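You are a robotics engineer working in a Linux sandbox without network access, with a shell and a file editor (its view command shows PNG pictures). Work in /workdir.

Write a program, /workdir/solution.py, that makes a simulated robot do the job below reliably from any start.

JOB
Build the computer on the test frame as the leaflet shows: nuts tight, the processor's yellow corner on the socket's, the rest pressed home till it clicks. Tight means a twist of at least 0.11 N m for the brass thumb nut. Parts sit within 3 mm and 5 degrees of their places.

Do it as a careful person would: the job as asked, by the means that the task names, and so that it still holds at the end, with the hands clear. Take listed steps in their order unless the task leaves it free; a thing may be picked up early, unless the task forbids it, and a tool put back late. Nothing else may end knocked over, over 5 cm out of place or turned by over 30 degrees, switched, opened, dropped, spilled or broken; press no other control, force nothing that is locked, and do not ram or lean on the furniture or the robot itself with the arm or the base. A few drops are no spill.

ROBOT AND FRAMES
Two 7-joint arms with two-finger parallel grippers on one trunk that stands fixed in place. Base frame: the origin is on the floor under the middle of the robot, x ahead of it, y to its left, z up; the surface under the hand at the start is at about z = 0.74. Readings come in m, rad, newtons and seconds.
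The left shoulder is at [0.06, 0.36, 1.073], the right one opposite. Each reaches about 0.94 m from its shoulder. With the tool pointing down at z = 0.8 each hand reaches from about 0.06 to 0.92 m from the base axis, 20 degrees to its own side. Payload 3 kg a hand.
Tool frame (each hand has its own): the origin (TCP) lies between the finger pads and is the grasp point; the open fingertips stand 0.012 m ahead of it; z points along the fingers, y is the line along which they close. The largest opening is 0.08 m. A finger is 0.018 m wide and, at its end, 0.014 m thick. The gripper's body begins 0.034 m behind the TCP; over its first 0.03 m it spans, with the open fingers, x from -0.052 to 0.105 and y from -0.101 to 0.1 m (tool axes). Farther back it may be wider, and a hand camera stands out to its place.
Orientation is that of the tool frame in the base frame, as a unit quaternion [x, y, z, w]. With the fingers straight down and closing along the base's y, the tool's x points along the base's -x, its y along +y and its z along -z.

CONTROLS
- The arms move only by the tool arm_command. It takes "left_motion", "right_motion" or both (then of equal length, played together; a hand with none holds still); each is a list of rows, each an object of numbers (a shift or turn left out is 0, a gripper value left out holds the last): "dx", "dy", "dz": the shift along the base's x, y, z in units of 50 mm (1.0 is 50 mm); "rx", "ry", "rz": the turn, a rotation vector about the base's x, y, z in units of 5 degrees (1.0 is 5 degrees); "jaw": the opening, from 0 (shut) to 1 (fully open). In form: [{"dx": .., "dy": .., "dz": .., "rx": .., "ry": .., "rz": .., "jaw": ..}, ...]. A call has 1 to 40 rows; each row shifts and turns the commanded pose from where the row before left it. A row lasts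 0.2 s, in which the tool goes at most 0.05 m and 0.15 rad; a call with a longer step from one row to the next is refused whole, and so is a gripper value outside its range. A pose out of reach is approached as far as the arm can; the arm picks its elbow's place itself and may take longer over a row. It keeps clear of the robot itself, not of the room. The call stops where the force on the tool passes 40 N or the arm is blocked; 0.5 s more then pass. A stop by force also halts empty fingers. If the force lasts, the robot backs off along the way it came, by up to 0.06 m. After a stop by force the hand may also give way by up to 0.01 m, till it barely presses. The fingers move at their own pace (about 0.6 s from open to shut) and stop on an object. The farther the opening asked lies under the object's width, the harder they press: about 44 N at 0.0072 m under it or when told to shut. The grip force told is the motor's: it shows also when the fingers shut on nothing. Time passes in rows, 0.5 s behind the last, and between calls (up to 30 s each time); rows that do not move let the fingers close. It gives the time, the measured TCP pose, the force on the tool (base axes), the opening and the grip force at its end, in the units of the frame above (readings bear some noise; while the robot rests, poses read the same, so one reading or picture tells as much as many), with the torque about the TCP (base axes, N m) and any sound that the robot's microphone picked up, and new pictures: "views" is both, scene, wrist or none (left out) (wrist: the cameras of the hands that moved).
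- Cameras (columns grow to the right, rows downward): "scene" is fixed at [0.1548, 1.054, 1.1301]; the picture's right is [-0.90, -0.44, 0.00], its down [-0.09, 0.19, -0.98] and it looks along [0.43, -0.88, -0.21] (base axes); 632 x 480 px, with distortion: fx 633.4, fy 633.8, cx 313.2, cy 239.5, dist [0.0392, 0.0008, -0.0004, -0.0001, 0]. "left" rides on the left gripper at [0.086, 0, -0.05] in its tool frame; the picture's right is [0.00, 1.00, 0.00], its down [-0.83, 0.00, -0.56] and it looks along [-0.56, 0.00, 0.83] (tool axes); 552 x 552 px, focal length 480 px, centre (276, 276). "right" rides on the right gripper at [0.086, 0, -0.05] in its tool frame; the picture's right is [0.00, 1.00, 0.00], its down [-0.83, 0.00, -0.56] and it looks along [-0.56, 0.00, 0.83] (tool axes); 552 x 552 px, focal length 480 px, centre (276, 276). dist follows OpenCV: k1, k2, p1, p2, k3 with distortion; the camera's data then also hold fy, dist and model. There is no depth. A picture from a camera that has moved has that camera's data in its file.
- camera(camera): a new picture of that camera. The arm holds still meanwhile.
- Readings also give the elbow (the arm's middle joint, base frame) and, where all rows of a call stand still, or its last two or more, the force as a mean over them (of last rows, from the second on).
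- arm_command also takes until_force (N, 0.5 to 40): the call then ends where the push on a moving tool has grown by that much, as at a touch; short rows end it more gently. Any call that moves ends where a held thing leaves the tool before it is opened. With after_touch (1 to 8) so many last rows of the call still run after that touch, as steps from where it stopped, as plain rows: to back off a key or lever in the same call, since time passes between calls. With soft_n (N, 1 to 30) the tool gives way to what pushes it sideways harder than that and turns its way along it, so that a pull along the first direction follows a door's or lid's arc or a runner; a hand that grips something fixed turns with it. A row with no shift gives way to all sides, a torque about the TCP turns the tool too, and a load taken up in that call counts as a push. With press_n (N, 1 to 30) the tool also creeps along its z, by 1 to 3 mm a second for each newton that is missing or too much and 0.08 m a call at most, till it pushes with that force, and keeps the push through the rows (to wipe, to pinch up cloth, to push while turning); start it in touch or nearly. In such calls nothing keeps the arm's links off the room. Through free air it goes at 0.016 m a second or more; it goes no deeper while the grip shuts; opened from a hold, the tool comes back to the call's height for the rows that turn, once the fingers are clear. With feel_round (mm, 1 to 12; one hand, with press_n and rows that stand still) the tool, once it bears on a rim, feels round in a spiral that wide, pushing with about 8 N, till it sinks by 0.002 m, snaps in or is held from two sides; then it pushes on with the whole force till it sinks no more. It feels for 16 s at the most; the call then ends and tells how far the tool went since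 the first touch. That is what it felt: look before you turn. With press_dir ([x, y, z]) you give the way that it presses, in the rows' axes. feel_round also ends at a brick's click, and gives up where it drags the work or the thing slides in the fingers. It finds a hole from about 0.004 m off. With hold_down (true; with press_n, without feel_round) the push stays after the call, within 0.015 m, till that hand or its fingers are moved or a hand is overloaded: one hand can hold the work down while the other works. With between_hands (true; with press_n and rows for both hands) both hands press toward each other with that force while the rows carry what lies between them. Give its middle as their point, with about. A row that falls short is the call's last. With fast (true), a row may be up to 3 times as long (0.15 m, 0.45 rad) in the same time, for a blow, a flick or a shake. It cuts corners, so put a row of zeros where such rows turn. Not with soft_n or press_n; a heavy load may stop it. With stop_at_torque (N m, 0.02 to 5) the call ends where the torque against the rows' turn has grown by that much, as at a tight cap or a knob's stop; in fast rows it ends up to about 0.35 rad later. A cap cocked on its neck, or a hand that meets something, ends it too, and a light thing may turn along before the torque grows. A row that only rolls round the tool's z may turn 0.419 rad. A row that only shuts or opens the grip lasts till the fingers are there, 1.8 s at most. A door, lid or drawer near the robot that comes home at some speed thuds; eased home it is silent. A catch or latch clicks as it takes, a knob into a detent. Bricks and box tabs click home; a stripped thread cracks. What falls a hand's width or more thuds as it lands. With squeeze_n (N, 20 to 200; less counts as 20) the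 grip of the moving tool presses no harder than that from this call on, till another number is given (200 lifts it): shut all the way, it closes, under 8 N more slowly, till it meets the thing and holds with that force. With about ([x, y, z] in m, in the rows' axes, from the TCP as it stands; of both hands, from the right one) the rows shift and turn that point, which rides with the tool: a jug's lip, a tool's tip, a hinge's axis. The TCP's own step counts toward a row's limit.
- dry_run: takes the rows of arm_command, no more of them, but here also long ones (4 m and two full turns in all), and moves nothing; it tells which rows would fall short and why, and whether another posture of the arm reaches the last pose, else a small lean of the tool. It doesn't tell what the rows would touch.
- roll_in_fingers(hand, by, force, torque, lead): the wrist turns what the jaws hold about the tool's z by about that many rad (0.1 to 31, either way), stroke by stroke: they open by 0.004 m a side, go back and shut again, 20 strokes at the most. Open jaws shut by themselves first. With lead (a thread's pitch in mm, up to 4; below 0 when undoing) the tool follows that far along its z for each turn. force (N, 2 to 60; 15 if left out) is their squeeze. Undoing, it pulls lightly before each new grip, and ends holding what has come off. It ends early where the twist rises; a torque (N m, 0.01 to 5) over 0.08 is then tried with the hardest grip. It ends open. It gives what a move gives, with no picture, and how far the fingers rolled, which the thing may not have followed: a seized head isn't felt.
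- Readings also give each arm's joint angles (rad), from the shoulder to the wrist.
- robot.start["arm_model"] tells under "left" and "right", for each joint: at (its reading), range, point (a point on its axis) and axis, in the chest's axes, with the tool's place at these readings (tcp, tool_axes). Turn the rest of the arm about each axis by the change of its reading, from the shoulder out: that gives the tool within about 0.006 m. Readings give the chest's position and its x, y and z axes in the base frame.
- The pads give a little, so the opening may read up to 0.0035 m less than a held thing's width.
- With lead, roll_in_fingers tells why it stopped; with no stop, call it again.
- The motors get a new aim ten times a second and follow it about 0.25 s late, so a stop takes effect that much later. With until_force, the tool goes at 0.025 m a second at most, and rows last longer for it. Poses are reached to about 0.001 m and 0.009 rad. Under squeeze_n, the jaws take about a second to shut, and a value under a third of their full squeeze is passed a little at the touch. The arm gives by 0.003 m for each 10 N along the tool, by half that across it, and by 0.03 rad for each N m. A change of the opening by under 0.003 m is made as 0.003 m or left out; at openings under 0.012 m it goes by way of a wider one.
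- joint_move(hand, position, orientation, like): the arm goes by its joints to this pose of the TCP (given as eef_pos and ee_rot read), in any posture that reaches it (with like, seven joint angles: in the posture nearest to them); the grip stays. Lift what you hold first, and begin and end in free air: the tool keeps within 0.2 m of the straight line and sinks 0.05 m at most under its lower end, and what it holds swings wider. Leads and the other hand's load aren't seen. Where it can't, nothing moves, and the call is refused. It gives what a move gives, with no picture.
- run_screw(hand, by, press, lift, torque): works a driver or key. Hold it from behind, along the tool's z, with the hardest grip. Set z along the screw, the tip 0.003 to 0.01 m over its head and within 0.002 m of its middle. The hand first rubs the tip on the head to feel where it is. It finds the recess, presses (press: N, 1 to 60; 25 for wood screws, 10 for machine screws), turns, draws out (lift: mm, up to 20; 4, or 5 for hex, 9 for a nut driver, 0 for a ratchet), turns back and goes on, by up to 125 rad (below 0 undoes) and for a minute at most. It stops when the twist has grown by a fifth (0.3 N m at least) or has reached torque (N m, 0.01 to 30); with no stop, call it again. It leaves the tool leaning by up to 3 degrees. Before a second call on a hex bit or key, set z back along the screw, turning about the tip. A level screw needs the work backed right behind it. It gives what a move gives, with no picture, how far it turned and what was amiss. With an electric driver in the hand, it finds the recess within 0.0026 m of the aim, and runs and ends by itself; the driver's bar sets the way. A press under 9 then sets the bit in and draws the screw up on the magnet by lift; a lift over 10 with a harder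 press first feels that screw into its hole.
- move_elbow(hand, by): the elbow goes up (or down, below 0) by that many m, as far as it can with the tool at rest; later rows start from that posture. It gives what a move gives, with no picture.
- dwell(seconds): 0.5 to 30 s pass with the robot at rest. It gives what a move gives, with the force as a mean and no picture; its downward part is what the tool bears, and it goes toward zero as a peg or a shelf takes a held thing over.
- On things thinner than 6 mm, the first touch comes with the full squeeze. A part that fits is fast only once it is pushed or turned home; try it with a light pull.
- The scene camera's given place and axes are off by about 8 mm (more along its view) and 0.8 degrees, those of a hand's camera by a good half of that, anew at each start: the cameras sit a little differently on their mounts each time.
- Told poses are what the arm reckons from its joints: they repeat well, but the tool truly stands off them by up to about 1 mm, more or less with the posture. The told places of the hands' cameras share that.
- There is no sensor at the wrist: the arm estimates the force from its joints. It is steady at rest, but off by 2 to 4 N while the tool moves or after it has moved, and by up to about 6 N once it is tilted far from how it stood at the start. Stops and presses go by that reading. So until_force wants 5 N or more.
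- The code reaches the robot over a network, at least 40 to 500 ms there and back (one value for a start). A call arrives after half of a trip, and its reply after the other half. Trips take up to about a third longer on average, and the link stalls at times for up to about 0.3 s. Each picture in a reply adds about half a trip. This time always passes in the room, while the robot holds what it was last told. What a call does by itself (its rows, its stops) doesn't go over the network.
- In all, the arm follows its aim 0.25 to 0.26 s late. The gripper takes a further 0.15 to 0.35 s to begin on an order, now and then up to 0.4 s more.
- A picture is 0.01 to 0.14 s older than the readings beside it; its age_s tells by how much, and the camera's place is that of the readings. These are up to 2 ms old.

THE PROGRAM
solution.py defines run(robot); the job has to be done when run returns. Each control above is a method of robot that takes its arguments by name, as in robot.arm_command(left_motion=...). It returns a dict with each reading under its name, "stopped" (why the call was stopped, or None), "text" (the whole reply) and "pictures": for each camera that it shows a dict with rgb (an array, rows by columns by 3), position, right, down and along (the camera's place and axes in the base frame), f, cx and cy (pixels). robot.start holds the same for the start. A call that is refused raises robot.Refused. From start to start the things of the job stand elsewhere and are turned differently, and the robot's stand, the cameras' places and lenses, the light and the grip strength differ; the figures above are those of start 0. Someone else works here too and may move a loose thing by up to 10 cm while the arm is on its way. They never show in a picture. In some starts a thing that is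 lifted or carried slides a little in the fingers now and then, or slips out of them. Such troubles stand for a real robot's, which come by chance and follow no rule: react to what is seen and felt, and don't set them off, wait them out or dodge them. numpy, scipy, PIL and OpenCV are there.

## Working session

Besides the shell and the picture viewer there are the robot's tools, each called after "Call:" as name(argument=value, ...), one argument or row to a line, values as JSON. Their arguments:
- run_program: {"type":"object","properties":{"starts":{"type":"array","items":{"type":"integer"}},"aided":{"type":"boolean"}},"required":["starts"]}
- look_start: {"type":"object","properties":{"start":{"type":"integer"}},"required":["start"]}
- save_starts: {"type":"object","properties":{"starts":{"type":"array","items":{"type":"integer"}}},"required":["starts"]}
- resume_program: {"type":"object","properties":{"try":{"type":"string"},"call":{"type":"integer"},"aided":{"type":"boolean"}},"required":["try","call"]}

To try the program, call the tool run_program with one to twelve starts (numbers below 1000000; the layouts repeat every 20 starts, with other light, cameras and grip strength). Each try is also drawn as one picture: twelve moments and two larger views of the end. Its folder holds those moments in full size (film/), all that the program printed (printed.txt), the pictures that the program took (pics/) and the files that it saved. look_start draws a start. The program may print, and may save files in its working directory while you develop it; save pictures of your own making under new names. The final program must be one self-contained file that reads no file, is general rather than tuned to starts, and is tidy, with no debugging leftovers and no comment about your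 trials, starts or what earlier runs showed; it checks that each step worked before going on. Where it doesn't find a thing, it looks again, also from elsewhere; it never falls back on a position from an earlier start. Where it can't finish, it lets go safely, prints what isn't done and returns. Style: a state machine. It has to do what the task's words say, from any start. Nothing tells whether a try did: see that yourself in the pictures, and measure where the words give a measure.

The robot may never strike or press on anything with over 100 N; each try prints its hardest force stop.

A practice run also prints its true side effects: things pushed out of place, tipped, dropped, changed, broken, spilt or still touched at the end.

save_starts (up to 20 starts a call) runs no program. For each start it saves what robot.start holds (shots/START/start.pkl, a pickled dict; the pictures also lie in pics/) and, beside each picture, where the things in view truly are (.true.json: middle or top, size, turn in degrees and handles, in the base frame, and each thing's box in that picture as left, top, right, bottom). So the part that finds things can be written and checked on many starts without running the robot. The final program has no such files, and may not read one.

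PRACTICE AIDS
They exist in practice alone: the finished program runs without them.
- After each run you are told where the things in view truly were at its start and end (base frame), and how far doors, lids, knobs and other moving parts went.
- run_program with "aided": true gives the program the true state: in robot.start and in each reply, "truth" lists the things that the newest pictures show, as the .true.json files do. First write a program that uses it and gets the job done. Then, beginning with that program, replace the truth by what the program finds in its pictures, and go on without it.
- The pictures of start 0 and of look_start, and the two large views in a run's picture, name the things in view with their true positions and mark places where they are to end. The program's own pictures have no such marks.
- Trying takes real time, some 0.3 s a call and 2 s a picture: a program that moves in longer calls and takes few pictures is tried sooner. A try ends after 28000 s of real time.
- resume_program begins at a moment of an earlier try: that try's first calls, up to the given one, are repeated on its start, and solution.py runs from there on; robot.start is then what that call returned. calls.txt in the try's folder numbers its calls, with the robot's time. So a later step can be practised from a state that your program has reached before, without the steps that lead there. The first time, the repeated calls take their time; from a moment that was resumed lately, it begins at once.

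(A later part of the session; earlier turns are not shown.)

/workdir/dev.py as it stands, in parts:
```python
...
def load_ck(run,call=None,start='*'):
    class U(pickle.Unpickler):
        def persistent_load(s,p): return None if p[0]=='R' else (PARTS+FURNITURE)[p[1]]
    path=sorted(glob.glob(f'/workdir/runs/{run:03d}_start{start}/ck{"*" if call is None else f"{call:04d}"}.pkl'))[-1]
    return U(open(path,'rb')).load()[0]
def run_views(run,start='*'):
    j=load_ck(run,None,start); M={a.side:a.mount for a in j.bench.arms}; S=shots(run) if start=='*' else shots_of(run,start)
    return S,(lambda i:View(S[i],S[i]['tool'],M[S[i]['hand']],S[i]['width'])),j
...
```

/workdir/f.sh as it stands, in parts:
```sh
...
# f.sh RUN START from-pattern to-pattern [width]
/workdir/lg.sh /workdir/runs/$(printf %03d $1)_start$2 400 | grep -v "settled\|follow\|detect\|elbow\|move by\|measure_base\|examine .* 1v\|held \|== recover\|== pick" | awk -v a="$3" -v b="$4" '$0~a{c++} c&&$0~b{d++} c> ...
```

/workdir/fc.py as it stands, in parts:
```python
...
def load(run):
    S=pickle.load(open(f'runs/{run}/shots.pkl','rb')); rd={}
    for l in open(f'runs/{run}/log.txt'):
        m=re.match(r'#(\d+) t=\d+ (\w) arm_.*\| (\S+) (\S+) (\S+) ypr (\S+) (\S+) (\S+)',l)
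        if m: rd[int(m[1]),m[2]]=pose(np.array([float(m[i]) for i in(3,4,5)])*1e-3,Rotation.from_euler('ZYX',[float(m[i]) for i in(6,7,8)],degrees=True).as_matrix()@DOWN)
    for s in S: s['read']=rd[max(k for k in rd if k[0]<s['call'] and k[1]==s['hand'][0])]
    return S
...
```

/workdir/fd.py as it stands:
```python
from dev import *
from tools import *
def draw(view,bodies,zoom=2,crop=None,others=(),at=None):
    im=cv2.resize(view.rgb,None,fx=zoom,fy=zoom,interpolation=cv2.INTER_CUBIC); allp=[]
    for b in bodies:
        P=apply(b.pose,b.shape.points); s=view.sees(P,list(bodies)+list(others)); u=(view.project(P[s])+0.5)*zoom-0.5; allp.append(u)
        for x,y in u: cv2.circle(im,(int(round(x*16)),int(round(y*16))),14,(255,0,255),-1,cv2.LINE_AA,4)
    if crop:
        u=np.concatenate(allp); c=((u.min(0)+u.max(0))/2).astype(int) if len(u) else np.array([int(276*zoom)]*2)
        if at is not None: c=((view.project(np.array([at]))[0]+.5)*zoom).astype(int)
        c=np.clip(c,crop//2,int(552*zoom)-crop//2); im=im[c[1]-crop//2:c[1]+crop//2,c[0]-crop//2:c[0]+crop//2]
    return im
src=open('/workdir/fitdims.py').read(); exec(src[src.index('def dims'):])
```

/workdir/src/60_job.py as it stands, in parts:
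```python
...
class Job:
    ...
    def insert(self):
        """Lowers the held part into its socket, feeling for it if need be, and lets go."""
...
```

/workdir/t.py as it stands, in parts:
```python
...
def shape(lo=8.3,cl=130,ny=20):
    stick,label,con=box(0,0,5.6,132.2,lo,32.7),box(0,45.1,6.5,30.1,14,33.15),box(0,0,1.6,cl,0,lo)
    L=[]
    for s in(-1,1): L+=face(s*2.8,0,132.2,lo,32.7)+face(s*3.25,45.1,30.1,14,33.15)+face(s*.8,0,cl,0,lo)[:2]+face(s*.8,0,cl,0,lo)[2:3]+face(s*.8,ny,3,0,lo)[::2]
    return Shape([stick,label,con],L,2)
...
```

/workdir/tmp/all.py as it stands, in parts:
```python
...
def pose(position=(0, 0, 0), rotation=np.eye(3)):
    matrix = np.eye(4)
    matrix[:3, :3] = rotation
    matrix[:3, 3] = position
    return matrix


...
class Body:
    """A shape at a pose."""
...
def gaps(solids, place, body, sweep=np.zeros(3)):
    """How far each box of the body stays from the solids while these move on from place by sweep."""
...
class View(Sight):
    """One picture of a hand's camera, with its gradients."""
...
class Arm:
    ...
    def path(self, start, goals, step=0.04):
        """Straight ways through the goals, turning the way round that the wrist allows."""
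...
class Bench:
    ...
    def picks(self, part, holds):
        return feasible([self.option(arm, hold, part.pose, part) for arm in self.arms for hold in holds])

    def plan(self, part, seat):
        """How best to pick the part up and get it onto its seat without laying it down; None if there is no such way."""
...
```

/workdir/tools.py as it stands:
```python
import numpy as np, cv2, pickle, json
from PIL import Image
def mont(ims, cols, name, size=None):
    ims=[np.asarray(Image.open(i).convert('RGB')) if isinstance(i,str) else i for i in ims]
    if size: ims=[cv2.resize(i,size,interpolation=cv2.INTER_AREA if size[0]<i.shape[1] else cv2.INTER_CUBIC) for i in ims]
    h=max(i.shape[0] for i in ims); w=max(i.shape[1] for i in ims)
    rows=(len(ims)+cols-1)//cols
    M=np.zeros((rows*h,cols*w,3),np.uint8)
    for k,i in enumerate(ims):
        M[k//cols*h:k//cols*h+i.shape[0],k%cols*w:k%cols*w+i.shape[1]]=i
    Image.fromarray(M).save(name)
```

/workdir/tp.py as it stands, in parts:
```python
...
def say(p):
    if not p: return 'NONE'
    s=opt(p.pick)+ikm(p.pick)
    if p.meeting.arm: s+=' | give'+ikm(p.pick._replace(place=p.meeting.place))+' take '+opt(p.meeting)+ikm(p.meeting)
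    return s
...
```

```bash
cd /workdir && sed -n '1186,1376p' runs/041_start202/log.txt | grep -v "settled\|follow\|elbow\|measure_base\|examine .* 1v\|== recover\|arm_ motion=[0-9]* |.* w 7[89]\|arm_ motion=[0-9]* |.* w 80" | sed -E 's/ T \[[^]]*\]//; s/ d [-0-9. /]+s$//' | cut -c1-200 | awk '/^#/ && !/_force|w 0.0|w 2[0-9]\.|w 3[0-9]\.|press|shot.*pick/ {next} {print}'
```

```text
DROPPED memory module 0.83
!! TROUBLE insert TEST DROP
== find:memory module try 1 real 8570 call 797
    detect memory module [('624.84 -0.68 743.80 / -68.08 0.00 0.00', 0.56), ('618.37 14.17 743.80 / -72.49 0.00 0.00', 0.3)] 2.9s
    track 3 [[619.  12. 777.] t90 0.62] [[614.  10. 777.] t90 0.39] [[615.   4. 820.] t90 0.14] [[609.   3. 814.] t28 0.11] [[571.  33. 796.] t80 0.09] [[638.  41. 802.] t88 0.08] 116s []
    track 6 [[619.  12. 777.] t90 0.57] [[614.  10. 777.] t90 0.35] [[609.   8. 777.] t88 0.27] [[614.   8. 773.] t79 0.20] [[627.  -5. 776.] t85 0.20] [[621.  12. 793.] t89 0.14] 64s []
== pick:memory module try 1 real 8784 call 813
#816 shot 251 left pick:memory module
#819 shot 252 left pick:memory module
#822 shot 253 right pick:memory module
#824 shot 254 right pick:memory module
    examine memory module 2v 0.56/0.55 @ 614.19 27.07 777.14 / 136.52 89.74 -155.46
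    examine memory module 2v 0.56/0.55 @ 614.24 27.09 777.17 / 127.81 89.74 -164.15
#827 t=2645 r arm_ motion=9 _force=7 | 674.5 33.2 787.6 ypr -157.7 0.1 -0.4 F [-1.3, 1.1, 2.1] w 45.9/0
#828 t=2646 r arm_ motion=1 | 674.7 33.1 788.3 ypr -157.7 0.1 -0.4 F [-1.6, 0.5, 3.0] w 25.5/39
#829 shot 255 right pick:memory module
!! TROUBLE pick the fingers did not get the memory module
#830 t=2649 r arm_ motion=1 | 674.8 32.9 787.6 ypr -157.7 0.1 -0.4 F [-1.8, 1.1, 2.0] w 33.3/0
#831 t=2651 r arm_ motion=6 | 674.4 33.4 827.6 ypr -157.7 0.1 -0.4 F [0.4, 0.9, 0.6] w 33.3/0
== find:memory module try 2 real 8830 call 831
#832 t=2658 r arm_ motion=34 | 500.4 -408.9 979.9 ypr 0.2 -0.1 -0.1 F [-0.6, 1.1, 2.1] w 33.3/0
    track 3 [[619.  12. 776.] t90 0.59] [[614.  -2. 804.] t22 0.16] [[578.  -4. 777.] t86 0.14] [[629.  37. 820.] t61 0.12] [[613.  16. 846.] t120 0.12] 100s []
    track 6 [[619.  12. 776.] t91 0.57] [[607.   8. 777.] t87 0.29] [[631.  18. 777.] t87 0.26] [[563. -11. 777.] t93 0.20] [[619.  13. 775.] t82 0.18] [[617.  10. 772.] t23 0.18] 63s []
== pick:memory module try 2 real 9025 call 848
#851 shot 263 left pick:memory module
#854 shot 264 left pick:memory module
#857 shot 265 right pick:memory module
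#859 shot 266 right pick:memory module
    examine memory module 2v 0.55/0.54 @ 612.99 27.88 777.27 / 119.80 89.40 -173.24
    examine memory module 2v 0.57/0.56 @ 613.00 27.88 777.28 / 116.83 89.47 -176.22
#863 t=2784 r arm_ motion=9 _force=7 | 672.7 35.3 788.7 ypr -157.2 0.1 -0.9 F [-1.2, 0.6, 2.0] w 46.2/0
#864 t=2786 r arm_ motion=1 | 672.7 35.3 788.8 ypr -157.2 0.1 -0.9 F [-1.3, 0.2, 2.1] w 25.2/39
#865 shot 267 right pick:memory module
!! TROUBLE pick the fingers did not get the memory module
#866 t=2788 r arm_ motion=1 | 672.7 35.3 788.8 ypr -157.2 0.1 -0.9 F [-1.3, 0.1, 2.0] w 33.3/0
#867 t=2790 r arm_ motion=6 | 673.1 34.7 829.4 ypr -157.2 0.1 -0.9 F [-1.4, -0.2, 0.6] w 33.3/0
== find:memory module try 3 real 9064 call 867
#868 t=2798 r arm_ motion=34 | 498.5 -407.5 979.6 ypr 0.0 0.0 -0.2 F [-2.2, 0.3, 1.3] w 33.3/0
    track 3 [[618.  14. 776.] t91 0.60] [[615.  13. 779.] t88 0.50] [[577.  -3. 777.] t92 0.16] [[613.  11. 817.] t118 0.11] [[578.  -3. 787.] t112 0.10] [[607.   8. 826.] t121 0.10] 97s []
    track 6 [[618.  14. 776.] t91 0.57] [[621.   1. 771.] t2 0.34] [[627.  18. 777.] t87 0.28] [[606.  10. 778.] t87 0.28] [[614.  22. 764.] t154 0.24] [[630.   8. 767.] t39 0.16] 54s []
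== pick:memory module try 3 real 9249 call 884
#887 shot 275 left pick:memory module
#889 shot 276 left pick:memory module
#894 shot 277 right pick:memory module
#896 shot 278 right pick:memory module
    examine memory module 2v 0.56/0.55 @ 612.05 30.01 777.51 / 112.34 89.16 178.50
    examine memory module 2v 0.57/0.56 @ 612.09 30.02 777.48 / 109.55 89.30 175.74
#898 t=2924 r arm_ motion=9 _force=7 | 671.8 37.8 789.8 ypr -156.0 0.2 -1.0 F [-0.4, 1.7, 1.3] w 46.2/0
#899 t=2925 r arm_ motion=1 | 671.9 37.7 789.9 ypr -156.0 0.2 -1.0 F [-0.5, 1.6, 1.5] w 25.2/39
#900 shot 279 right pick:memory module
!! TROUBLE pick the fingers did not get the memory module
#901 t=2928 r arm_ motion=1 | 671.9 37.7 789.9 ypr -156.0 0.2 -1.0 F [-0.6, 1.5, 1.2] w 33.3/0
#902 t=2929 r arm_ motion=6 | 671.6 37.3 829.3 ypr -156.0 0.2 -1.0 F [-1.2, -0.4, 1.8] w 33.3/0
== find:memory module try 4 real 9289 call 902
#903 t=2937 r arm_ motion=34 | 499.7 -404.7 980.0 ypr 0.3 -0.2 -0.3 F [-0.2, 1.9, 2.4] w 33.3/0
    track 3 [[617.  17. 776.] t91 0.59] [[609.  13. 778.] t89 0.33] [[615.  18. 809.] t120 0.17] [[577.  -1. 790.] t110 0.14] [[618.  10. 810.] t31 0.12] [[580.   4. 788.] t72 0.12] 93s []
    track 6 [[617.  17. 776.] t91 0.56] [[611.  14. 777.] t90 0.34] [[606.  12. 780.] t83 0.29] [[618.  16. 775.] t79 0.13] 62s []
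== pick:memory module try 4 real 9480 call 919
#922 shot 287 right pick:memory module
#924 shot 288 right pick:memory module
    examine memory module 2v 0.62/0.55 @ 609.21 31.36 776.49 / 116.16 89.63 -178.03
    examine memory module 2v 0.63/0.57 @ 609.12 31.32 776.49 / 149.75 89.84 -144.45
#927 t=3047 r arm_ motion=9 _force=7 | 563.1 -7.8 787.4 ypr 24.2 -0.0 0.1 F [-0.8, 0.2, 1.8] w 45.1/0
#928 t=3049 r arm_ motion=1 | 563.0 -7.7 787.4 ypr 24.2 -0.0 0.1 F [-0.6, 0.2, 1.8] w 31.8/39
#929 shot 289 right pick:memory module
    grip 0.09 0.02 -0.17 / 0.09 0.12 0.09 303
#930 t=3052 r arm_ motion=6 | 563.1 -7.5 807.3 ypr 24.2 0.1 0.1 F [0.2, 2.5, -0.5] w 31.8/39
    plan memory module 3.12 right hold -11.03 -58.17 16.40 / 90.00 0.00 -90.00 open 45.6 yaw 24 | none | none
== set_aside:memory module try 4 real 9507 call 930
!! TROUBLE set_aside there is no place to lay the memory module down
#931 t=3055 r arm_ motion=5 | 563.1 -7.5 847.4 ypr 24.2 0.1 0.1 F [-0.4, 1.1, -0.1] w 31.8/38
```

```bash
cd /workdir && for d in runs/040_*; do echo $d $(grep -c "^#" $d/log.txt) calls $(grep -c " shot " $d/log.txt) shots $(grep "END" $d/log.txt) track $(grep "track" $d/log.txt | grep -oE " [0-9]+s \[" | tr -d 's[' | awk '{s+=$1} END{print NR, s}') other $(grep -v track $d/log.txt | grep -oE " [0-9.]+s$" | tr -d 's' | awk '{s+=$1} END{print NR, s}'); done; python3 - <<'E'
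import sys; sys.path.insert(0,'/workdir')
from dev import *
D=pickle.load(open('drops.pkl','rb'))
print([(i,d['start'],d['name'][-6:],d['truth']['tilt']) for i,d in enumerate(D)])
E
```

```text
runs/040_start201 878 calls 190 shots END real 2249 track 2 91 other 185 57.1
runs/040_start213 1059 calls 222 shots END real 3270 track 8 564 other 198 66.7
runs/040_start215 1009 calls 225 shots END real 2679 track 10 277 other 196 67.1
runs/040_start218 921 calls 207 shots END real 2097 track 10 138 other 181 59
[(0, 20, 'mb nut', 0), (1, 20, 'mb nut', 90), (2, 20, 'mb nut', 0), (3, 20, 'mb nut', 90), (4, 20, 'cessor', 0), (5, 20, 'cooler', 90), (6, 20, 't sink', 10), (7, 20, 'fan', 0), (8, 23, 'mb nut', 0), (9, 23, 'mb nut', 90), (10, 23, 'mb nut', 180), (11, 23, 'mb nut', 90), (12, 23, 'cessor', 180), (13, 23, 'cooler', 0), (14, 23, 't sink', 88), (15, 23, 'fan', 22), (16, 23, 'module', 66), (17, 23, 'module', 39), (18, 29, 'mb nut', 0), (19, 29, 'mb nut', 90), (20, 29, 'mb nut', 180), (21, 29, 'mb nut', 90), (22, 29, 'cessor', 163), (23, 29, 'cooler', 103), (24, 29, 't sink', 88), (25, 29, 'fan', 11), (26, 29, 'module', 0), (27, 29, 'module', 111), (28, 29, 'module', 74), (29, 29, 's card', 86), (30, 24, 'mb nut', 0), (31, 24, 'mb nut', 0), (32, 24, 'mb nut', 90), (33, 24, 'mb nut', 90), (34, 24, 'cessor', 8), (35, 24, 'cooler', 0), (36, 24, 't sink', 18), (37, 24, 'fan', 164), (38, 60, 'nboard', 9), (39, 60, 'nboard', 9), (40, 60, 'mb nut', 0), (41, 60, 'mb nut', 0), (42, 60, 'mb nut', 0), (43, 60, 'mb nut', 180), (44, 60, 'cessor', 14), (45, 60, 'cessor', 14), (46, 60, 'cessor', 0), (47, 60, 'cessor', 0), (48, 60, 'cessor', 0), (49, 60, 'cessor', 0), (50, 60, 'cessor', 0), (51, 60, 'cessor', 0), (52, 61, 'mb nut', 0), (53, 61, 'mb nut', 90), (54, 61, 'mb nut', 90), (55, 61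, 'cooler', 90), (56, 61, 'module', 90), (57, 61, 'module', 34), (58, 61, 'module', 40), (59, 61, 'module', 90), (60, 62, 'cessor', 0), (61, 62, 'cessor', 19), (62, 62, 'cessor', 0), (63, 62, 'cessor', 0), (64, 62, 't sink', 0), (65, 62, 'fan', 90), (66, 62, 'fan', 180), (67, 73, 'module', 90), (68, 73, 'module', 90)]
```

```bash
cd /workdir && grep -h "track 6" runs/03[4-9]_*/log.txt runs/04*/log.txt -B0 | wc -l; for d in runs/03[6-9]_* runs/04*; do awk -v d=$d '/^== find/{k=$2" "$3} /track 6/{print d, k, $0}' $d/log.txt; done | sed -E 's/runs\///; s/_start/ /; s/find://; s/ +track 6//' | sed -E 's/(\] \[\[[^t]*t[0-9]+ [0-9.]+\]).* ([0-9]+s).*/\1 \2/' | grep -v "041 202 proc\|041 211 mem\|041 209 chip" | cut -c1-120
```

```text
355
036 60 mainboard try [[669.  74. 787.] t9 0.56] [[646.  74. 791.] t8 0.24] 44s
036 60 mainboard try [[669.  75. 787.] t9 0.55] [[673.  76. 786.] t11 0.33] 56s
036 60 thumb nut [[755. 162. 754.] t0 0.56] [[758. 162. 754.] t15 0.37] 8s
036 60 thumb nut [[677. 159. 753.] t1 0.52] [[677. 159. 757.] t178 0.30] 16s
036 60 thumb nut [[752. 272. 754.] t0 0.56] [[754. 273. 753.] t19 0.37] 8s
036 60 thumb nut [[597. 174. 754.] t180 0.44] [[597. 174. 750.] t1 0.36] 9s
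036 60 processor try [[ 545. -282.  753.] t14 0.59] [[ 543. -281.  752.] t25 0.30] 30s
036 60 processor try [[ 543. -281.  752.] t14 0.59] [[ 541. -279.  752.] t16 0.29] 73s
036 60 processor try [[636. 191. 745.] t178 0.32] [[636. 191. 745.] t178 0.32] 26s
036 60 processor try [[636. 190. 745.] t178 0.33] [[636. 190. 745.] t178 0.33] 30s
036 60 processor try [[627. 191. 745.] t179 0.32] [[627. 191. 745.] t179 0.32] 30s
036 60 processor try [[627. 191. 745.] t179 0.33] [[627. 191. 745.] t179 0.33] 43s
036 60 processor try [[627. 191. 745.] t178 0.33] [[627. 191. 745.] t178 0.33] 39s
036 60 processor try [[628. 190. 745.] t180 0.31] [[628. 190. 745.] t180 0.31] 31s
036 60 processor try [[627. 191. 745.] t179 0.32] [[627. 191. 745.] t179 0.32] 35s
036 60 processor try [[627. 222. 745.] t179 0.33] [[627. 222. 745.] t179 0.33] 26s
036 61 thumb nut [[492.  52. 753.] t1 0.43] [[494.  52. 752.] t16 0.37] 12s
036 61 thumb nut [[492.  52. 752.] t0 0.43] [[495.  53. 753.] t24 0.33] 11s
036 61 thumb nut [[ 535. -393.  750.] t89 0.32] [[ 534. -389.  752.] t66 0.30] 16s
036 61 thumb nut [[413.  97. 751.] t90 0.42] [[414.  98. 750.] t90 0.33] 18s
036 61 chipset cooler [[ 594. -389.  751.] t90 0.70] [[ 595. -385.  751.] t90 0.55] 18s
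036 61 memory module [[ 397. -267.  754.] t91 0.31] [[ 451. -264.  754.] t91 0.28] 36s
036 61 memory module [[ 432. -277.  745.] t5 0.44] [[ 431. -265.  755.] t91 0.29] 60s
036 61 memory module [[529. 127. 761.] t33 0.45] [[529.  91. 760.] t33 0.30] 46s
036 61 memory module [[527. 127. 760.] t38 0.58] [[528.  91. 759.] t37 0.38] 41s
036 61 memory module [[417. 132. 737.] t4 0.42] [[410.  97. 737.] t1 0.29] 39s
036 61 memory module [[417. 132. 737.] t4 0.44] [[430. 130. 747.] t72 0.34] 43s
036 61 memory module [[417. 132. 737.] t5 0.42] [[428. 130. 737.] t3 0.25] 38s
036 61 memory module [[417. 132. 737.] t5 0.43] [[411.  97. 737.] t2 0.28] 43s
036 61 memory module [[417. 132. 737.] t5 0.42] [[421. 132. 738.] t22 0.40] 41s
036 61 memory module [[417. 132. 737.] t5 0.43] [[421. 131. 739.] t24 0.41] 48s
036 62 processor try [[605. 473. 730.] t126 0.18] [[626. 471. 732.] t124 0.18] 32s
036 62 processor try [[ 501. -276.  755.] t2 0.52] [[ 500. -276.  752.] t178 0.25] 26s
036 62 processor try [[571.   7. 775.] t18 0.67] [[520.   9. 768.] t117 0.23] 25s
036 62 processor try [[556. 274. 744.] t179 0.20] [[556. 274. 744.] t179 0.20] 19s
036 62 processor try [[597. 468. 737.] t110 0.24] [[597. 468. 737.] t110 0.24] 22s
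036 62 processor try [[555. 274. 747.] t1 0.53] [[555. 274. 743.] t179 0.17] 46s
036 62 processor try [[607. 156. 738.] t79 0.22] [[607. 156. 738.] t79 0.21] 42s
036 62 processor try [[620. 163. 733.] t90 0.13] [[622. 163. 727.] t89 0.11] 28s
036 62 processor try [[580. 472. 739.] t121 0.19] [[580. 472. 739.] t121 0.19] 23s
036 62 processor try [[608. 468. 738.] t113 0.22] [[608. 468. 738.] t112 0.22] 24s
036 62 processor try [[554. 278. 744.] t179 0.20] [[554. 278. 744.] t179 0.20] 26s
036 62 processor try [[553. 278. 747.] t1 0.51] [[553. 278. 747.] t1 0.25] 23s
036 62 heat sink [[ 521. -201.  796.] t1 0.51] [[ 528. -195.  781.] t77 0.34] 26s
036 62 fan try [[484. 218. 727.] t87 0.17] [[480. 218. 727.] t87 0.17] 24s
036 62 fan try [[ 581. -200.  769.] t90 0.23] [[ 581. -200.  769.] t90 0.18] 20s
036 62 fan try [[ 581. -200.  768.] t90 0.36] [[ 581. -200.  768.] t90 0.30] 15s
036 62 fan try [[603.  64. 812.] t180 0.60] [[603.  64. 812.] t0 0.65] 19s
036 73 power module [[ 404. -441.  750.] t89 0.60] [[ 400. -441.  750.] t86 0.43] 28s
036 73 power module [[ 404. -441.  750.] t89 0.59] [[ 400. -441.  750.] t86 0.41] 18s
036 73 power module [[ 404. -441.  750.] t89 0.58] [[ 399. -441.  750.] t86 0.40] 17s
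036 73 power module [[ 404. -441.  750.] t89 0.59] [[ 399. -441.  750.] t86 0.42] 18s
036 73 power module [[ 404. -441.  750.] t90 0.57] [[ 400. -441.  750.] t86 0.42] 17s
036 73 power module [[ 404. -441.  750.] t89 0.58] [[ 399. -441.  750.] t86 0.42] 23s
036 73 power module [[365.  97. 751.] t89 0.29] [[362.  97. 752.] t87 0.18] 11s
036 73 power module [[365.  97. 751.] t89 0.30] [[362.  97. 751.] t87 0.20] 14s
040 201 power module [[537.  92. 752.] t90 0.52] [[534.  88. 752.] t90 0.33] 24s
040 213 processor try [[ 417. -155.  772.] t0 0.69] [[ 417. -155.  770.] t23 0.36] 39s
040 213 power module [[ 253. -125.  747.] t90 0.63] [[ 250. -125.  747.] t90 0.44] 23s
040 213 memory module [[ 405. -207.  793.] t6 0.63] [[ 411. -208.  793.] t4 0.41] 55s
040 213 memory module [[ 340. -401.  766.] t1 0.65] [[ 346. -401.  765.] t0 0.41] 46s
040 215 thumb nut [[530. 247. 753.] t0 0.46] [[532. 247. 753.] t16 0.35] 12s
040 215 thumb nut [[501. 129. 753.] t1 0.46] [[504. 130. 753.] t24 0.34] 12s
040 215 thumb nut [[500. 128. 752.] t1 0.46] [[503. 127. 752.] t24 0.34] 11s
040 215 power module [[405. 152. 751.] t89 0.66] [[408. 153. 751.] t89 0.46] 24s
040 215 memory module [[ 392. -366.  764.] t1 0.52] [[ 392. -369.  764.] t8 0.36] 40s
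040 218 thumb nut [[501.  86. 752.] t1 0.38] [[502.  85. 752.] t10 0.37] 17s
040 218 thumb nut [[498. 140. 752.] t1 0.38] [[501. 139. 752.] t25 0.34] 10s
040 218 thumb nut [[495. 195. 752.] t1 0.41] [[498. 194. 752.] t25 0.34] 11s
040 218 thumb nut [[495. 195. 752.] t1 0.38] [[498. 194. 752.] t25 0.35] 16s
040 218 thumb nut [[492. 251. 751.] t3 0.40] [[495. 251. 752.] t25 0.33] 15s
041 202 chipset cooler [[553. 246. 752.] t2 0.69] [[552. 241. 752.] t2 0.57] 82s
041 202 fan try [[ 598. -138.  757.] t23 0.70] [[ 598. -138.  757.] t157 0.51] 49s
041 202 fan try [[ 596. -134.  756.] t18 0.74] [[ 596. -134.  756.] t162 0.55] 47s
041 202 power module [[ 499. -342.  749.] t89 0.65] [[ 494. -341.  750.] t89 0.46] 28s
041 202 memory module [[619.  12. 777.] t90 0.57] [[614.  10. 777.] t90 0.35] 64s
041 202 memory module [[619.  12. 776.] t91 0.57] [[607.   8. 777.] t87 0.29] 63s
041 202 memory module [[618.  14. 776.] t91 0.57] [[621.   1. 771.] t2 0.34] 54s
041 202 memory module [[617.  17. 776.] t91 0.56] [[611.  14. 777.] t90 0.34] 62s
041 203 processor try [[501. -49. 773.] t5 0.60] [[443. -88. 770.] t179 0.38] 112s
041 203 processor try [[502. -49. 773.] t5 0.60] [[443. -89. 770.] t179 0.43] 124s
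041 203 processor try [[503. -48. 773.] t5 0.59] [[493. -10. 781.] t119 0.38] 130s
041 203 processor try [[502. -49. 773.] t5 0.60] [[444. -88. 770.] t179 0.41] 100s
041 203 processor try [[505. -48. 773.] t5 0.60] [[472. -49. 768.] t162 0.32] 136s
041 203 fan try [[ 497. -109.  781.] t4 0.68] [[ 497. -109.  781.] t176 0.48] 90s
041 203 memory module [[ 469. -202.  754.] t84 0.59] [[ 424. -285.  764.] t0 0.64] 98s
041 204 heat sink [[ 356. -292.  770.] t2 0.47] [[ 357. -292.  768.] t179 0.28] 114s
041 204 memory module [[ 379. -191.  776.] t90 0.62] [[ 374. -191.  774.] t91 0.39] 197s
041 204 memory module [[ 352. -381.  764.] t0 0.67] [[ 357. -382.  763.] t0 0.41] 102s
041 204 graphics card [[ 370. -283.  755.] t74 0.39] [[ 356. -283.  754.] t74 0.26] 214s
041 204 graphics card [[ 370. -283.  755.] t74 0.40] [[ 369. -305.  752.] t83 0.24] 217s
041 204 graphics card [[ 370. -283.  755.] t74 0.40] [[ 370. -306.  751.] t82 0.25] 216s
041 205 chipset cooler [[ 392. -107.  781.] t1 0.80] [[ 396. -104.  781.] t1 0.68] 122s
041 205 fan try [[ 447. -488.  753.] t0 0.81] [[ 447. -488.  753.] t180 0.55] 87s
041 205 power module [[ 436. -328.  755.] t63 0.55] [[ 432. -327.  754.] t63 0.42] 53s
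041 205 power module [[393. 112. 752.] t87 0.52] [[394. 117. 751.] t87 0.40] 58s
041 205 power module [[387. 193. 752.] t88 0.42] [[388. 198. 751.] t87 0.35] 66s
041 205 graphics card [[ 372. -270.  753.] t85 0.23] [[ 403. -271.  752.] t87 0.22] 134s
041 205 graphics card [[ 369. -269.  754.] t77 0.25] [[ 403. -268.  818.] t86 0.20] 118s
041 205 graphics card [[ 574. -449.  776.] t53 0.13] [[ 564. -457.  801.] t48 0.12] 63s
041 205 graphics card [[ 619. -361.  761.] t66 0.19] [[ 619. -429.  758.] t59 0.18] 66s
041 205 graphics card [[ 663. -342.  796.] t93 0.21] [[ 675. -341.  811.] t93 0.19] 83s
041 205 graphics card [[ 384. -271.  774.] t107 0.13] [[ 400. -274.  761.] t66 0.12] 125s
041 205 graphics card [[ 617. -461.  762.] t51 0.19] [[ 617. -477.  760.] t54 0.14] 95s
041 205 graphics card [[ 672. -343.  823.] t90 0.21] [[ 661. -343.  804.] t89 0.20] 94s
041 205 graphics card [[ 766. -310.  847.] t59 0.12] [[ 627. -232.  797.] t105 0.06] 90s
041 205 graphics card [[ 482. -219.  794.] t89 0.10] [[ 529. -229.  772.] t91 0.09] 63s
041 205 graphics card [[ 391. -270.  756.] t83 0.22] [[ 425. -239.  759.] t69 0.20] 53s
041 205 graphics card [[ 649. -317.  817.] t120 0.11] [[ 559. -232.  770.] t90 0.11] 46s
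041 205 graphics card [[ 620. -374.  753.] t77 0.19] [[ 621. -370.  761.] t46 0.19] 46s
041 205 graphics card [[ 538. -442.  850.] t46 0.09] [[ 542. -435.  841.] t62 0.07] 54s
041 205 graphics card [[ 589. -447.  800.] t59 0.16] [[ 567. -457.  795.] t54 0.12] 48s
041 205 graphics card [[606. 185. 763.] t50 0.20] [[645. 168. 788.] t111 0.10] 32s
041 205 graphics card [[ 568. -441.  797.] t52 0.08] [[ 568. -437.  798.] t66 0.07] 50s
041 205 graphics card [[ 618. -420.  762.] t63 0.24] [[ 618. -432.  762.] t63 0.23] 43s
041 205 graphics card [[ 599. -446.  801.] t118 0.14] [[ 609. -441.  807.] t81 0.12] 50s
041 205 graphics card [[ 665. -343.  815.] t89 0.21] [[ 661. -343.  809.] t88 0.21] 46s
041 206 processor try [[ 423. -172.  781.] t24 0.62] [[ 368. -174.  773.] t179 0.39] 85s
041 206 processor try [[ 423. -172.  781.] t24 0.62] [[ 470. -132.  769.] t177 0.28] 130s
041 206 processor try [[ 425. -172.  781.] t22 0.63] [[ 469. -132.  769.] t176 0.28] 75s
041 206 processor try [[ 425. -172.  781.] t22 0.63] [[ 470. -132.  768.] t176 0.25] 159s
041 206 processor try [[ 428. -168.  779.] t18 0.67] [[ 368. -174.  772.] t179 0.36] 134s
041 206 processor try [[ 429. -168.  779.] t18 0.67] [[ 368. -174.  772.] t178 0.34] 71s
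041 208 processor try [[ 390. -214.  776.] t1 0.58] [[ 446. -183.  767.] t178 0.40] 84s
041 208 processor try [[ 389. -212.  776.] t1 0.60] [[ 338. -188.  770.] t179 0.39] 132s
041 208 heat sink [[ 400. -153.  795.] t10 0.52] [[ 401. -153.  792.] t172 0.26] 101s
041 208 fan try [[ 372. -517.  751.] t0 0.76] [[ 372. -517.  751.] t180 0.49] 77s
041 208 power module [[376. 112. 750.] t89 0.57] [[375. 116. 750.] t89 0.39] 76s
041 208 memory module [[ 374. -307.  743.] t89 0.59] [[ 331. -414.  765.] t0 0.65] 156s
041 208 memory module [[ 374. -307.  743.] t89 0.61] [[ 379. -307.  743.] t88 0.35] 110s
041 209 fan try [[ 390. -390.  751.] t0 0.69] [[ 390. -390.  751.] t180 0.47] 610s
041 209 power module [[ 435. -144.  746.] t90 0.64] [[ 428. -142.  746.] t90 0.39] 55s
041 209 power module [[409. 234. 752.] t90 0.60] [[410. 239. 751.] t90 0.40] 41s
041 209 graphics card [[ 559. -346.  781.] t5 0.27] [[ 559. -334.  781.] t5 0.26] 87s
041 209 graphics card [[616. 263. 766.] t46 0.25] [[630. 241. 797.] t88 0.14] 71s
041 209 graphics card [[619. 219. 755.] t65 0.27] [[642. 231. 782.] t90 0.22] 79s
041 209 graphics card [[485. 443. 779.] t27 0.09] [[492. 415. 842.] t120 0.02] 100s
041 209 graphics card [[ 556. -341.  783.] t1 0.40] [[ 569. -343.  785.] t30 0.34] 133s
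041 209 graphics card [[325. -53. 765.] t110 0.55] [[321. -51. 775.] t93 0.34] 105s
041 211 processor try [[ 458. -145.  743.] t2 0.59] [[ 495. -162.  746.] t162 0.27] 88s
041 211 processor try [[456. 241. 747.] t1 0.78] [[456. 241. 744.] t179 0.33] 116s
041 211 fan try [[ 509. -168.  757.] t17 0.64] [[ 509. -168.  757.] t163 0.49] 65s
041 211 graphics card [[ 487. -232.  760.] t89 0.55] [[ 484. -249.  761.] t88 0.26] 73s
```

```bash
cd /workdir && cat > t_fl.py <<'E'
from fd import *
D=pickle.load(open('drops.pkl','rb')); ims=[]
for i in (12,22):
    d=D[i]
    for s in d['near'][:2]+d['far'][:1]:
        v=View(s,s['tool'],d['mount'],s['width']); ims.append(draw(v,[Body(PROCESSOR.shape,pose([0,0,-5]))],2,400,at=d['truth']['centre']))
S,V,j=run_views(41,202)
for i,at in((56,[.549,.015,.775]),(57,[.549,.015,.775]),(53,[.549,.015,.775])): ims.append(draw(V(i),[Body(PROCESSOR.shape,pose([0,0,-5]))],2,400,at=at))
S,V,j=run_views(41,203)
idx=[i for i,s in enumerate(S) if 120<s['call']<=134]; print(idx)
for i in idx[-3:-1]+idx[-6:-5]: ims.append(draw(V(i),[Body(PROCESSOR.shape,pose([0,0,-5]))],1.2,400,at=[.47,-.06,.77]))
mont(ims,3,'tmp/a.png')
E
OMP_NUM_THREADS=1 python3 t_fl.py
```

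```text
[39, 40, 41, 42, 43, 44, 45]
```

View /workdir/tmp/a.png

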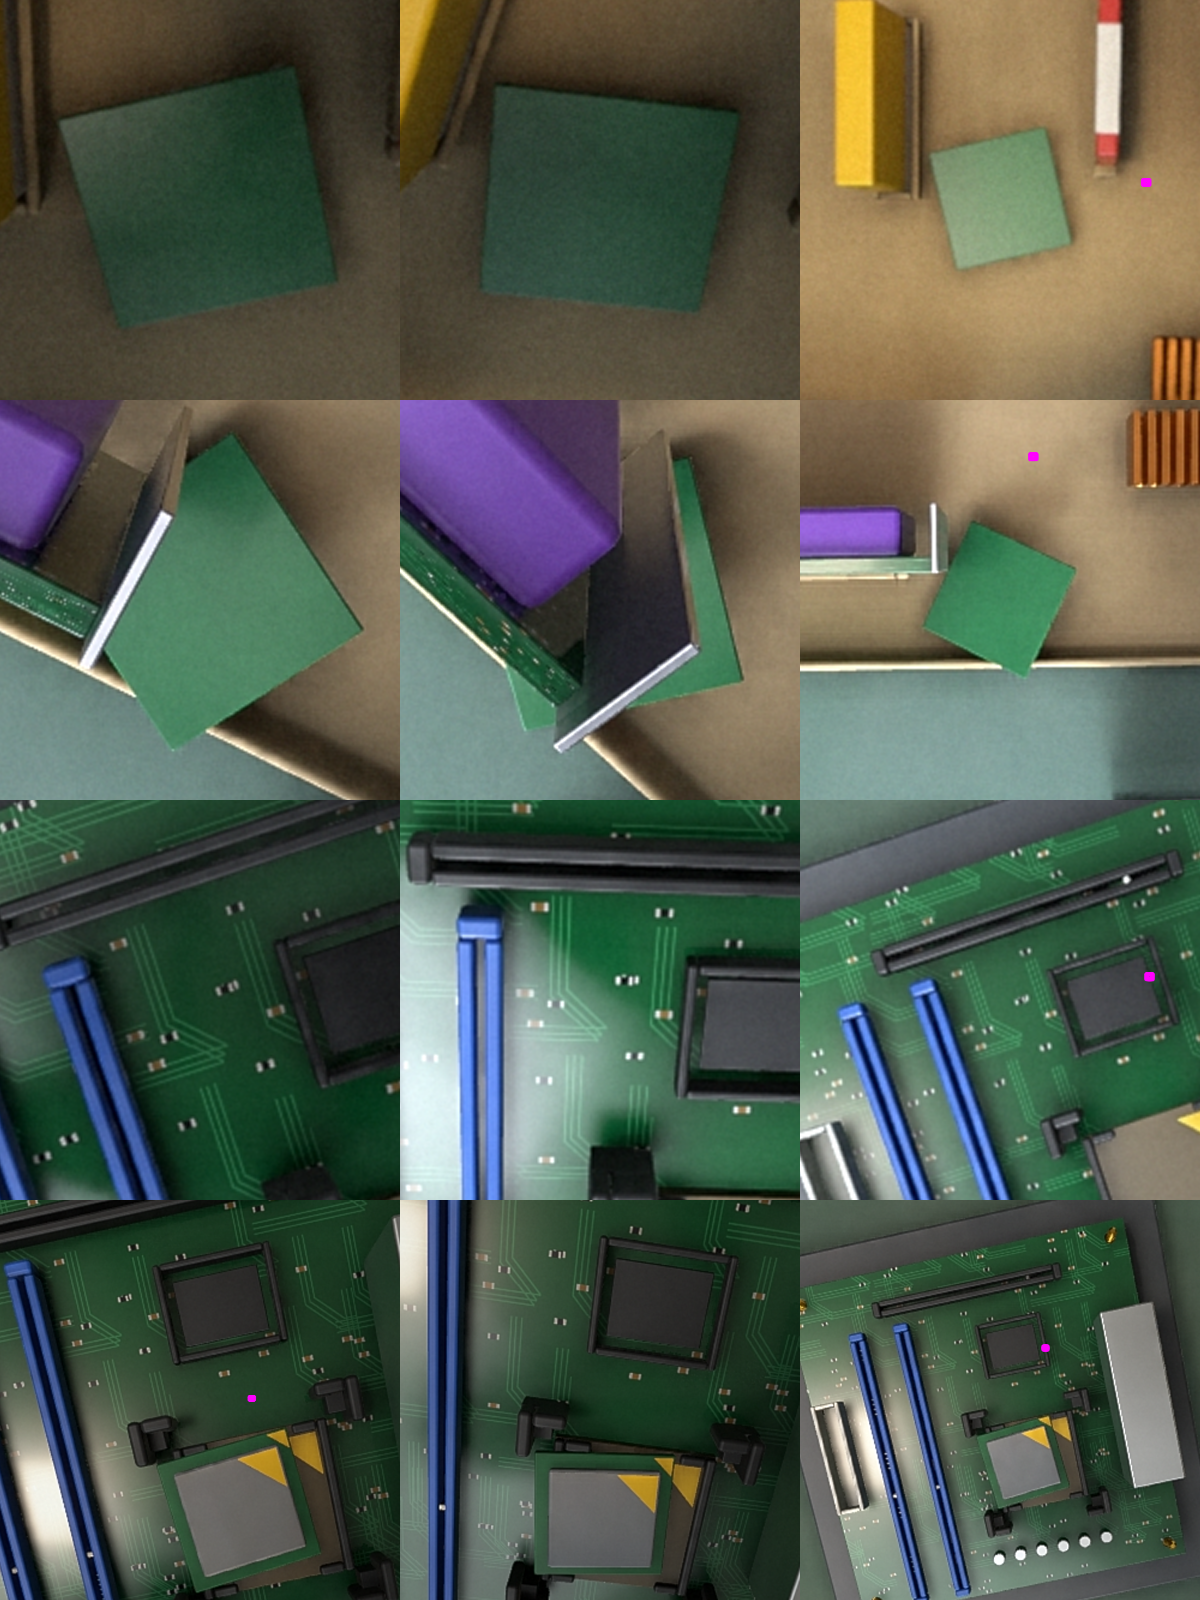

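```bash
cd /workdir && grep -n "== pick:memory\|== pick:graphics" runs/041_start203/log.txt runs/041_start204/log.txt runs/041_start208/log.txt runs/041_start209/log.txt | cut -c1-110; cat > t_pl.py <<'E'
from tp import *
def dbg(run,call,st):
    j=load_ck(run,call,st); b=j.bench; p=j.part; kind=p.kind
    print('---',st,kind.name,fmt(p.pose),'foot',round(p.foot*1e3,1),'mid',np.round(p.middle*1e3),[(t.kind.name[-6:],round(gaps(p.shape.solids,p.pose,t).min()*1e3,1)) for t in b.things if t is not p])
    for nm_,H in(('holds',kind.holds),('giving',kind.giving_holds),('any',kind.any_holds),('skew',kind.skew_holds)):
        down=[h for h in H if (p.pose@h.pose)[2,2]<-.7]; P=b.picks(p,H); print(nm_,len(H),len(down),len(P),[(o.arm.side[0],round(o.cost,1),np.round(o.hold.pose[:3,3]*1e3).tolist(),round(o.hold.width*1e3)) for o in P[:4]])
    return j
if __name__=='__main__':
  for a in eval(sys.argv[1]): j=dbg(*a); t=time.time(); print('plan',say(j.bench.plan(j.part,j.seat)),time.time()-t)
E
OMP_NUM_THREADS=1 python3 t_pl.py "[(41,577,211),(41,919,202),(41,813,202)]"
```

```text
runs/041_start203/log.txt:843:== pick:memory module try 0 real 4690 call 545
runs/041_start203/log.txt:892:== pick:memory module try 1 real 5708 call 576
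runs/041_start204/log.txt:622:== pick:memory module try 0 real 1212 call 395
runs/041_start204/log.txt:677:== pick:memory module try 1 real 1864 call 432
runs/041_start204/log.txt:807:== pick:memory module try 0 real 2555 call 518
runs/041_start204/log.txt:878:== pick:graphics card try 0 real 2659 call 564
runs/041_start204/log.txt:928:== pick:graphics card try 1 real 3211 call 596
runs/041_start204/log.txt:951:== pick:graphics card try 2 real 3803 call 613
runs/041_start204/log.txt:975:== pick:graphics card try 3 real 4458 call 631
runs/041_start208/log.txt:820:== pick:memory module try 0 real 3557 call 528
runs/041_start208/log.txt:874:== pick:memory module try 1 real 4149 call 564
runs/041_start208/log.txt:898:== pick:memory module try 2 real 4707 call 582
runs/041_start209/log.txt:1065:== pick:memory module try 0 real 6484 call 710
runs/041_start209/log.txt:1152:== pick:memory module try 0 real 6609 call 764
runs/041_start209/log.txt:1306:== pick:graphics card try 0 real 7903 call 877
runs/041_start209/log.txt:1356:== pick:graphics card try 1 real 8249 call 909
--- 211 memory module 460.80 -125.04 744.09 / 147.48 -89.74 117.07 foot 740.9 mid [ 462. -108.  744.] [('mputer', np.float64(6.3)), ('d tray', np.float64(260.6)), ('t tray', np.float64(45.4)), ('eaflet', np.float64(142.4)), ('s card', np.float64(161.3))]
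holds 18 0 0 []
giving 450 69 0 []
any 854 116 0 []
skew 1748 218 0 []
plan NONE 0.48401927947998047
--- 202 memory module 610.35 31.71 776.51 / 101.18 88.95 167.17 foot 772.8 mid [617.  17. 776.] [('mputer', np.float64(-2.2)), ('d tray', np.float64(140.5)), ('t tray', np.float64(116.6)), ('eaflet', np.float64(103.6)), ('s card', np.float64(278.8)), ('module', np.float64(188.2))]
holds 18 0 0 []
giving 450 69 16 [('l', np.float64(2.9), [-11.0, -58.0, 16.0], 34), ('r', np.float64(3.0), [-12.0, -58.0, 16.0], 34), ('l', np.float64(3.3), [-10.0, -58.0, 16.0], 34), ('r', np.float64(3.4), [-11.0, -58.0, 16.0], 34)]
any 854 116 16 [('r', np.float64(3.1), [-11.0, -58.0, 16.0], 34), ('l', np.float64(3.2), [-11.0, -58.0, 16.0], 34), ('l', np.float64(3.4), [-10.0, -58.0, 16.0], 34), ('l', np.float64(3.6), [-12.0, -58.0, 16.0], 34)]
skew 1748 218 0 []
plan NONE 0.8276777267456055
--- 202 memory module 613.16 27.26 776.75 / 113.75 89.81 -178.22 foot 773.4 mid [619.  12. 777.] [('mputer', np.float64(-2.4)), ('d tray', np.float64(146.8)), ('t tray', np.float64(113.7)), ('eaflet', np.float64(101.4)), ('s card', np.float64(275.3)), ('module', np.float64(185.6))]
holds 18 0 0 []
giving 450 69 28 [('r', np.float64(2.3), [-11.0, -58.0, 16.0], 34), ('l', np.float64(2.4), [-10.0, -58.0, 16.0], 34), ('r', np.float64(2.4), [-10.0, -58.0, 16.0], 34), ('l', np.float64(2.4), [-11.0, -58.0, 16.0], 34)]
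any 854 116 28 [('r', np.float64(2.2), [-10.0, -58.0, 16.0], 34), ('l', np.float64(2.3), [-10.0, -58.0, 16.0], 34), ('r', np.float64(2.4), [-11.0, -58.0, 16.0], 34), ('l', np.float64(2.4), [-11.0, -58.0, 16.0], 34)]
skew 1748 218 4 [('l', np.float64(6.3), [-15.0, 39.0, 16.0], 39), ('r', np.float64(6.4), [-15.0, 39.0, 16.0], 39), ('l', np.float64(8.4), [-12.0, 38.0, 17.0], 42), ('r', np.float64(8.5), [-12.0, 38.0, 17.0], 42)]
plan r c3.7 rise 0z lean 0 | give take l c0.4 rise -90x lean 0 1.1492841243743896
```

```bash
cd /workdir && OMP_NUM_THREADS=1 python3 t_pl.py "[(41,576,203),(41,432,204),(41,596,204),(41,564,208),(41,909,209),(41,781,211)]" | sed 's/np.float64//g'; cat > t1.py <<'E'
from t_pl import *
S,V,j=run_views(41,211)
from fd import *
ims=[draw(V(i),[Body(PROCESSOR.shape,pose([0,0,-5]))],1) for i in(152,153)]
import glob
for st,c in((204,596),(208,564)):
    fs=sorted(glob.glob(f'runs/041_start{st}/pics/*.png')); print(len(fs),fs[:3],fs[-1:])
S,V,j=run_views(41,203); ims+=[draw(V(i),[Body(PROCESSOR.shape,pose([0,0,-5]))],1) for i,s in enumerate(S) if 570<s['call']<=576][:2]
S,V,j=run_views(41,202); ims+=[draw(V(i),[Body(PROCESSOR.shape,pose([0,0,-5]))],1) for i,s in enumerate(S) if 808<s['call']<=813][:2]
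mont(ims,3,'tmp/a.png')
E
OMP_NUM_THREADS=1 python3 t1.py
```

```text
--- 203 memory module 468.61 -185.46 751.84 / -89.74 83.56 -1.26 foot 749.6 mid [ 469. -202.  754.] [('mputer', (0.2)), ('t tray', (0.5)), ('d tray', (275.4)), ('eaflet', (155.8)), ('s card', (112.2)), ('module', (62.1))]
holds 18 0 0 []
giving 450 69 0 []
any 854 116 0 []
skew 1748 218 39 [('r', (3.4), [-9.0, 0.0, 23.0], 27), ('r', (3.5), [-9.0, 0.0, 23.0], 27), ('r', (3.6), [-12.0, 6.0, 25.0], 28), ('l', (3.6), [-9.0, 0.0, 23.0], 27)]
plan NONE 0.5862562656402588
--- 204 memory module 380.72 -174.91 775.82 / 39.02 89.69 136.58 foot 772.6 mid [ 379. -191.  776.] [('mputer', (-0.9)), ('t tray', (94.6)), ('d tray', (147.3)), ('eaflet', (138.2)), ('s card', (210.2)), ('module', (166.6))]
holds 18 0 0 []
giving 450 69 20 [('r', (2.8), [-11.0, 58.0, 17.0], 34), ('l', (3.0), [-11.0, 58.0, 17.0], 34), ('r', (3.1), [-12.0, 58.0, 17.0], 34), ('r', (3.2), [-10.0, 58.0, 17.0], 34)]
any 854 116 20 [('r', (2.8), [-11.0, 58.0, 17.0], 34), ('l', (3.0), [-11.0, 58.0, 17.0], 34), ('r', (3.1), [-10.0, 58.0, 17.0], 34), ('r', (3.1), [-12.0, 58.0, 17.0], 34)]
skew 1748 218 8 [('r', (4.9), [-15.0, 39.0, 16.0], 39), ('l', (5.3), [-15.0, 39.0, 16.0], 39), ('r', (6.9), [-15.0, 38.0, 17.0], 36), ('l', (7.1), [-15.0, 38.0, 17.0], 36)]
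plan r c2.8 rise 0z lean 0 | give take l c0.3 rise -90x lean 0 1.1795201301574707
--- 204 graphics card 370.16 -317.68 745.25 / -179.12 1.04 74.01 foot 740.1 mid [ 370. -283.  755.] [('mputer', (-0.7)), ('t tray', (-0.1)), ('d tray', (234.5)), ('eaflet', (146.0))]
holds 10 0 0 []
giving 307 75 0 []
any 569 146 0 []
skew 1167 136 0 []
plan NONE 0.30590152740478516
--- 208 memory module 374.22 -323.27 742.96 / -85.77 -89.11 -2.39 foot 739.9 mid [ 374. -307.  743.] [('mputer', (9.5)), ('t tray', (9.9)), ('d tray', (272.8)), ('eaflet', (168.1)), ('s card', (149.0)), ('module', (83.0))]
holds 18 0 0 []
giving 450 69 0 []
any 854 116 0 []
skew 1748 218 0 []
plan NONE 0.4427225589752197
--- 209 graphics card 350.34 -75.26 777.90 / -127.21 9.63 110.13 foot 740.0 mid [325. -53. 765.] [('mputer', (0.9)), ('t tray', (50.9)), ('d tray', (152.4)), ('eaflet', (243.6))]
holds 10 0 0 []
giving 307 75 51 [('r', (1.6), [-9.0, 12.0, 34.0], 67), ('l', (1.6), [-9.0, 12.0, 34.0], 67), ('r', (1.8), [-9.0, 9.0, 34.0], 67), ('l', (1.9), [-9.0, 9.0, 34.0], 67)]
any 569 146 137 [('l', (1.3), [3.0, 15.0, 34.0], 67), ('r', (1.3), [-4.0, 15.0, 34.0], 67), ('r', (1.3), [-1.0, 13.0, 34.0], 67), ('l', (1.4), [-5.0, 15.0, 34.0], 67)]
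skew 1167 137 87 [('l', (1.0), [0.0, 13.0, 34.0], 73), ('l', (1.1), [0.0, 9.0, 34.0], 73), ('r', (1.2), [0.0, 13.0, 34.0], 73), ('r', (1.2), [0.0, 9.0, 34.0], 73)]
plan r c1.9 rise 0z lean 36 IK!-9.00 jNone | give take l c0.4 rise -90y lean 0 0.9830513000488281
--- 211 graphics card 523.23 -237.86 759.52 / -98.74 0.93 89.25 foot 750.3 mid [ 487. -232.  760.] [('mputer', (86.5)), ('d tray', (336.0)), ('t tray', (-3.7)), ('eaflet', (134.2))]
holds 10 0 0 []
giving 307 86 58 [('r', (1.4), [-9.0, 9.0, 34.0], 67), ('r', (1.5), [-27.0, 9.0, 34.0], 67), ('r', (1.5), [-9.0, 12.0, 34.0], 67), ('r', (1.5), [52.0, 9.0, 37.0], 60)]
any 569 159 123 [('r', (1.2), [4.0, 15.0, 34.0], 67), ('r', (1.2), [-4.0, 15.0, 34.0], 67), ('r', (1.2), [-1.0, 9.0, 34.0], 67), ('r', (1.2), [4.0, 12.0, 34.0], 67)]
skew 1167 138 83 [('r', (1.0), [0.0, 9.0, 34.0], 73), ('r', (1.0), [0.0, 13.0, 34.0], 73), ('r', (1.0), [-1.0, 9.0, 34.0], 73), ('r', (1.0), [-1.0, 13.0, 34.0], 73)]
plan r c1.5 rise 0z lean 21 | give take l c0.3 rise -90y lean 0 0.5243833065032959
184 ['runs/041_start204/pics/000_left.png', 'runs/041_start204/pics/000_right.png', 'runs/041_start204/pics/000_scene.png'] ['runs/041_start204/pics/709_right.png']
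178 ['runs/041_start208/pics/000_left.png', 'runs/041_start208/pics/000_right.png', 'runs/041_start208/pics/000_scene.png'] ['runs/041_start208/pics/653_right.png']
```

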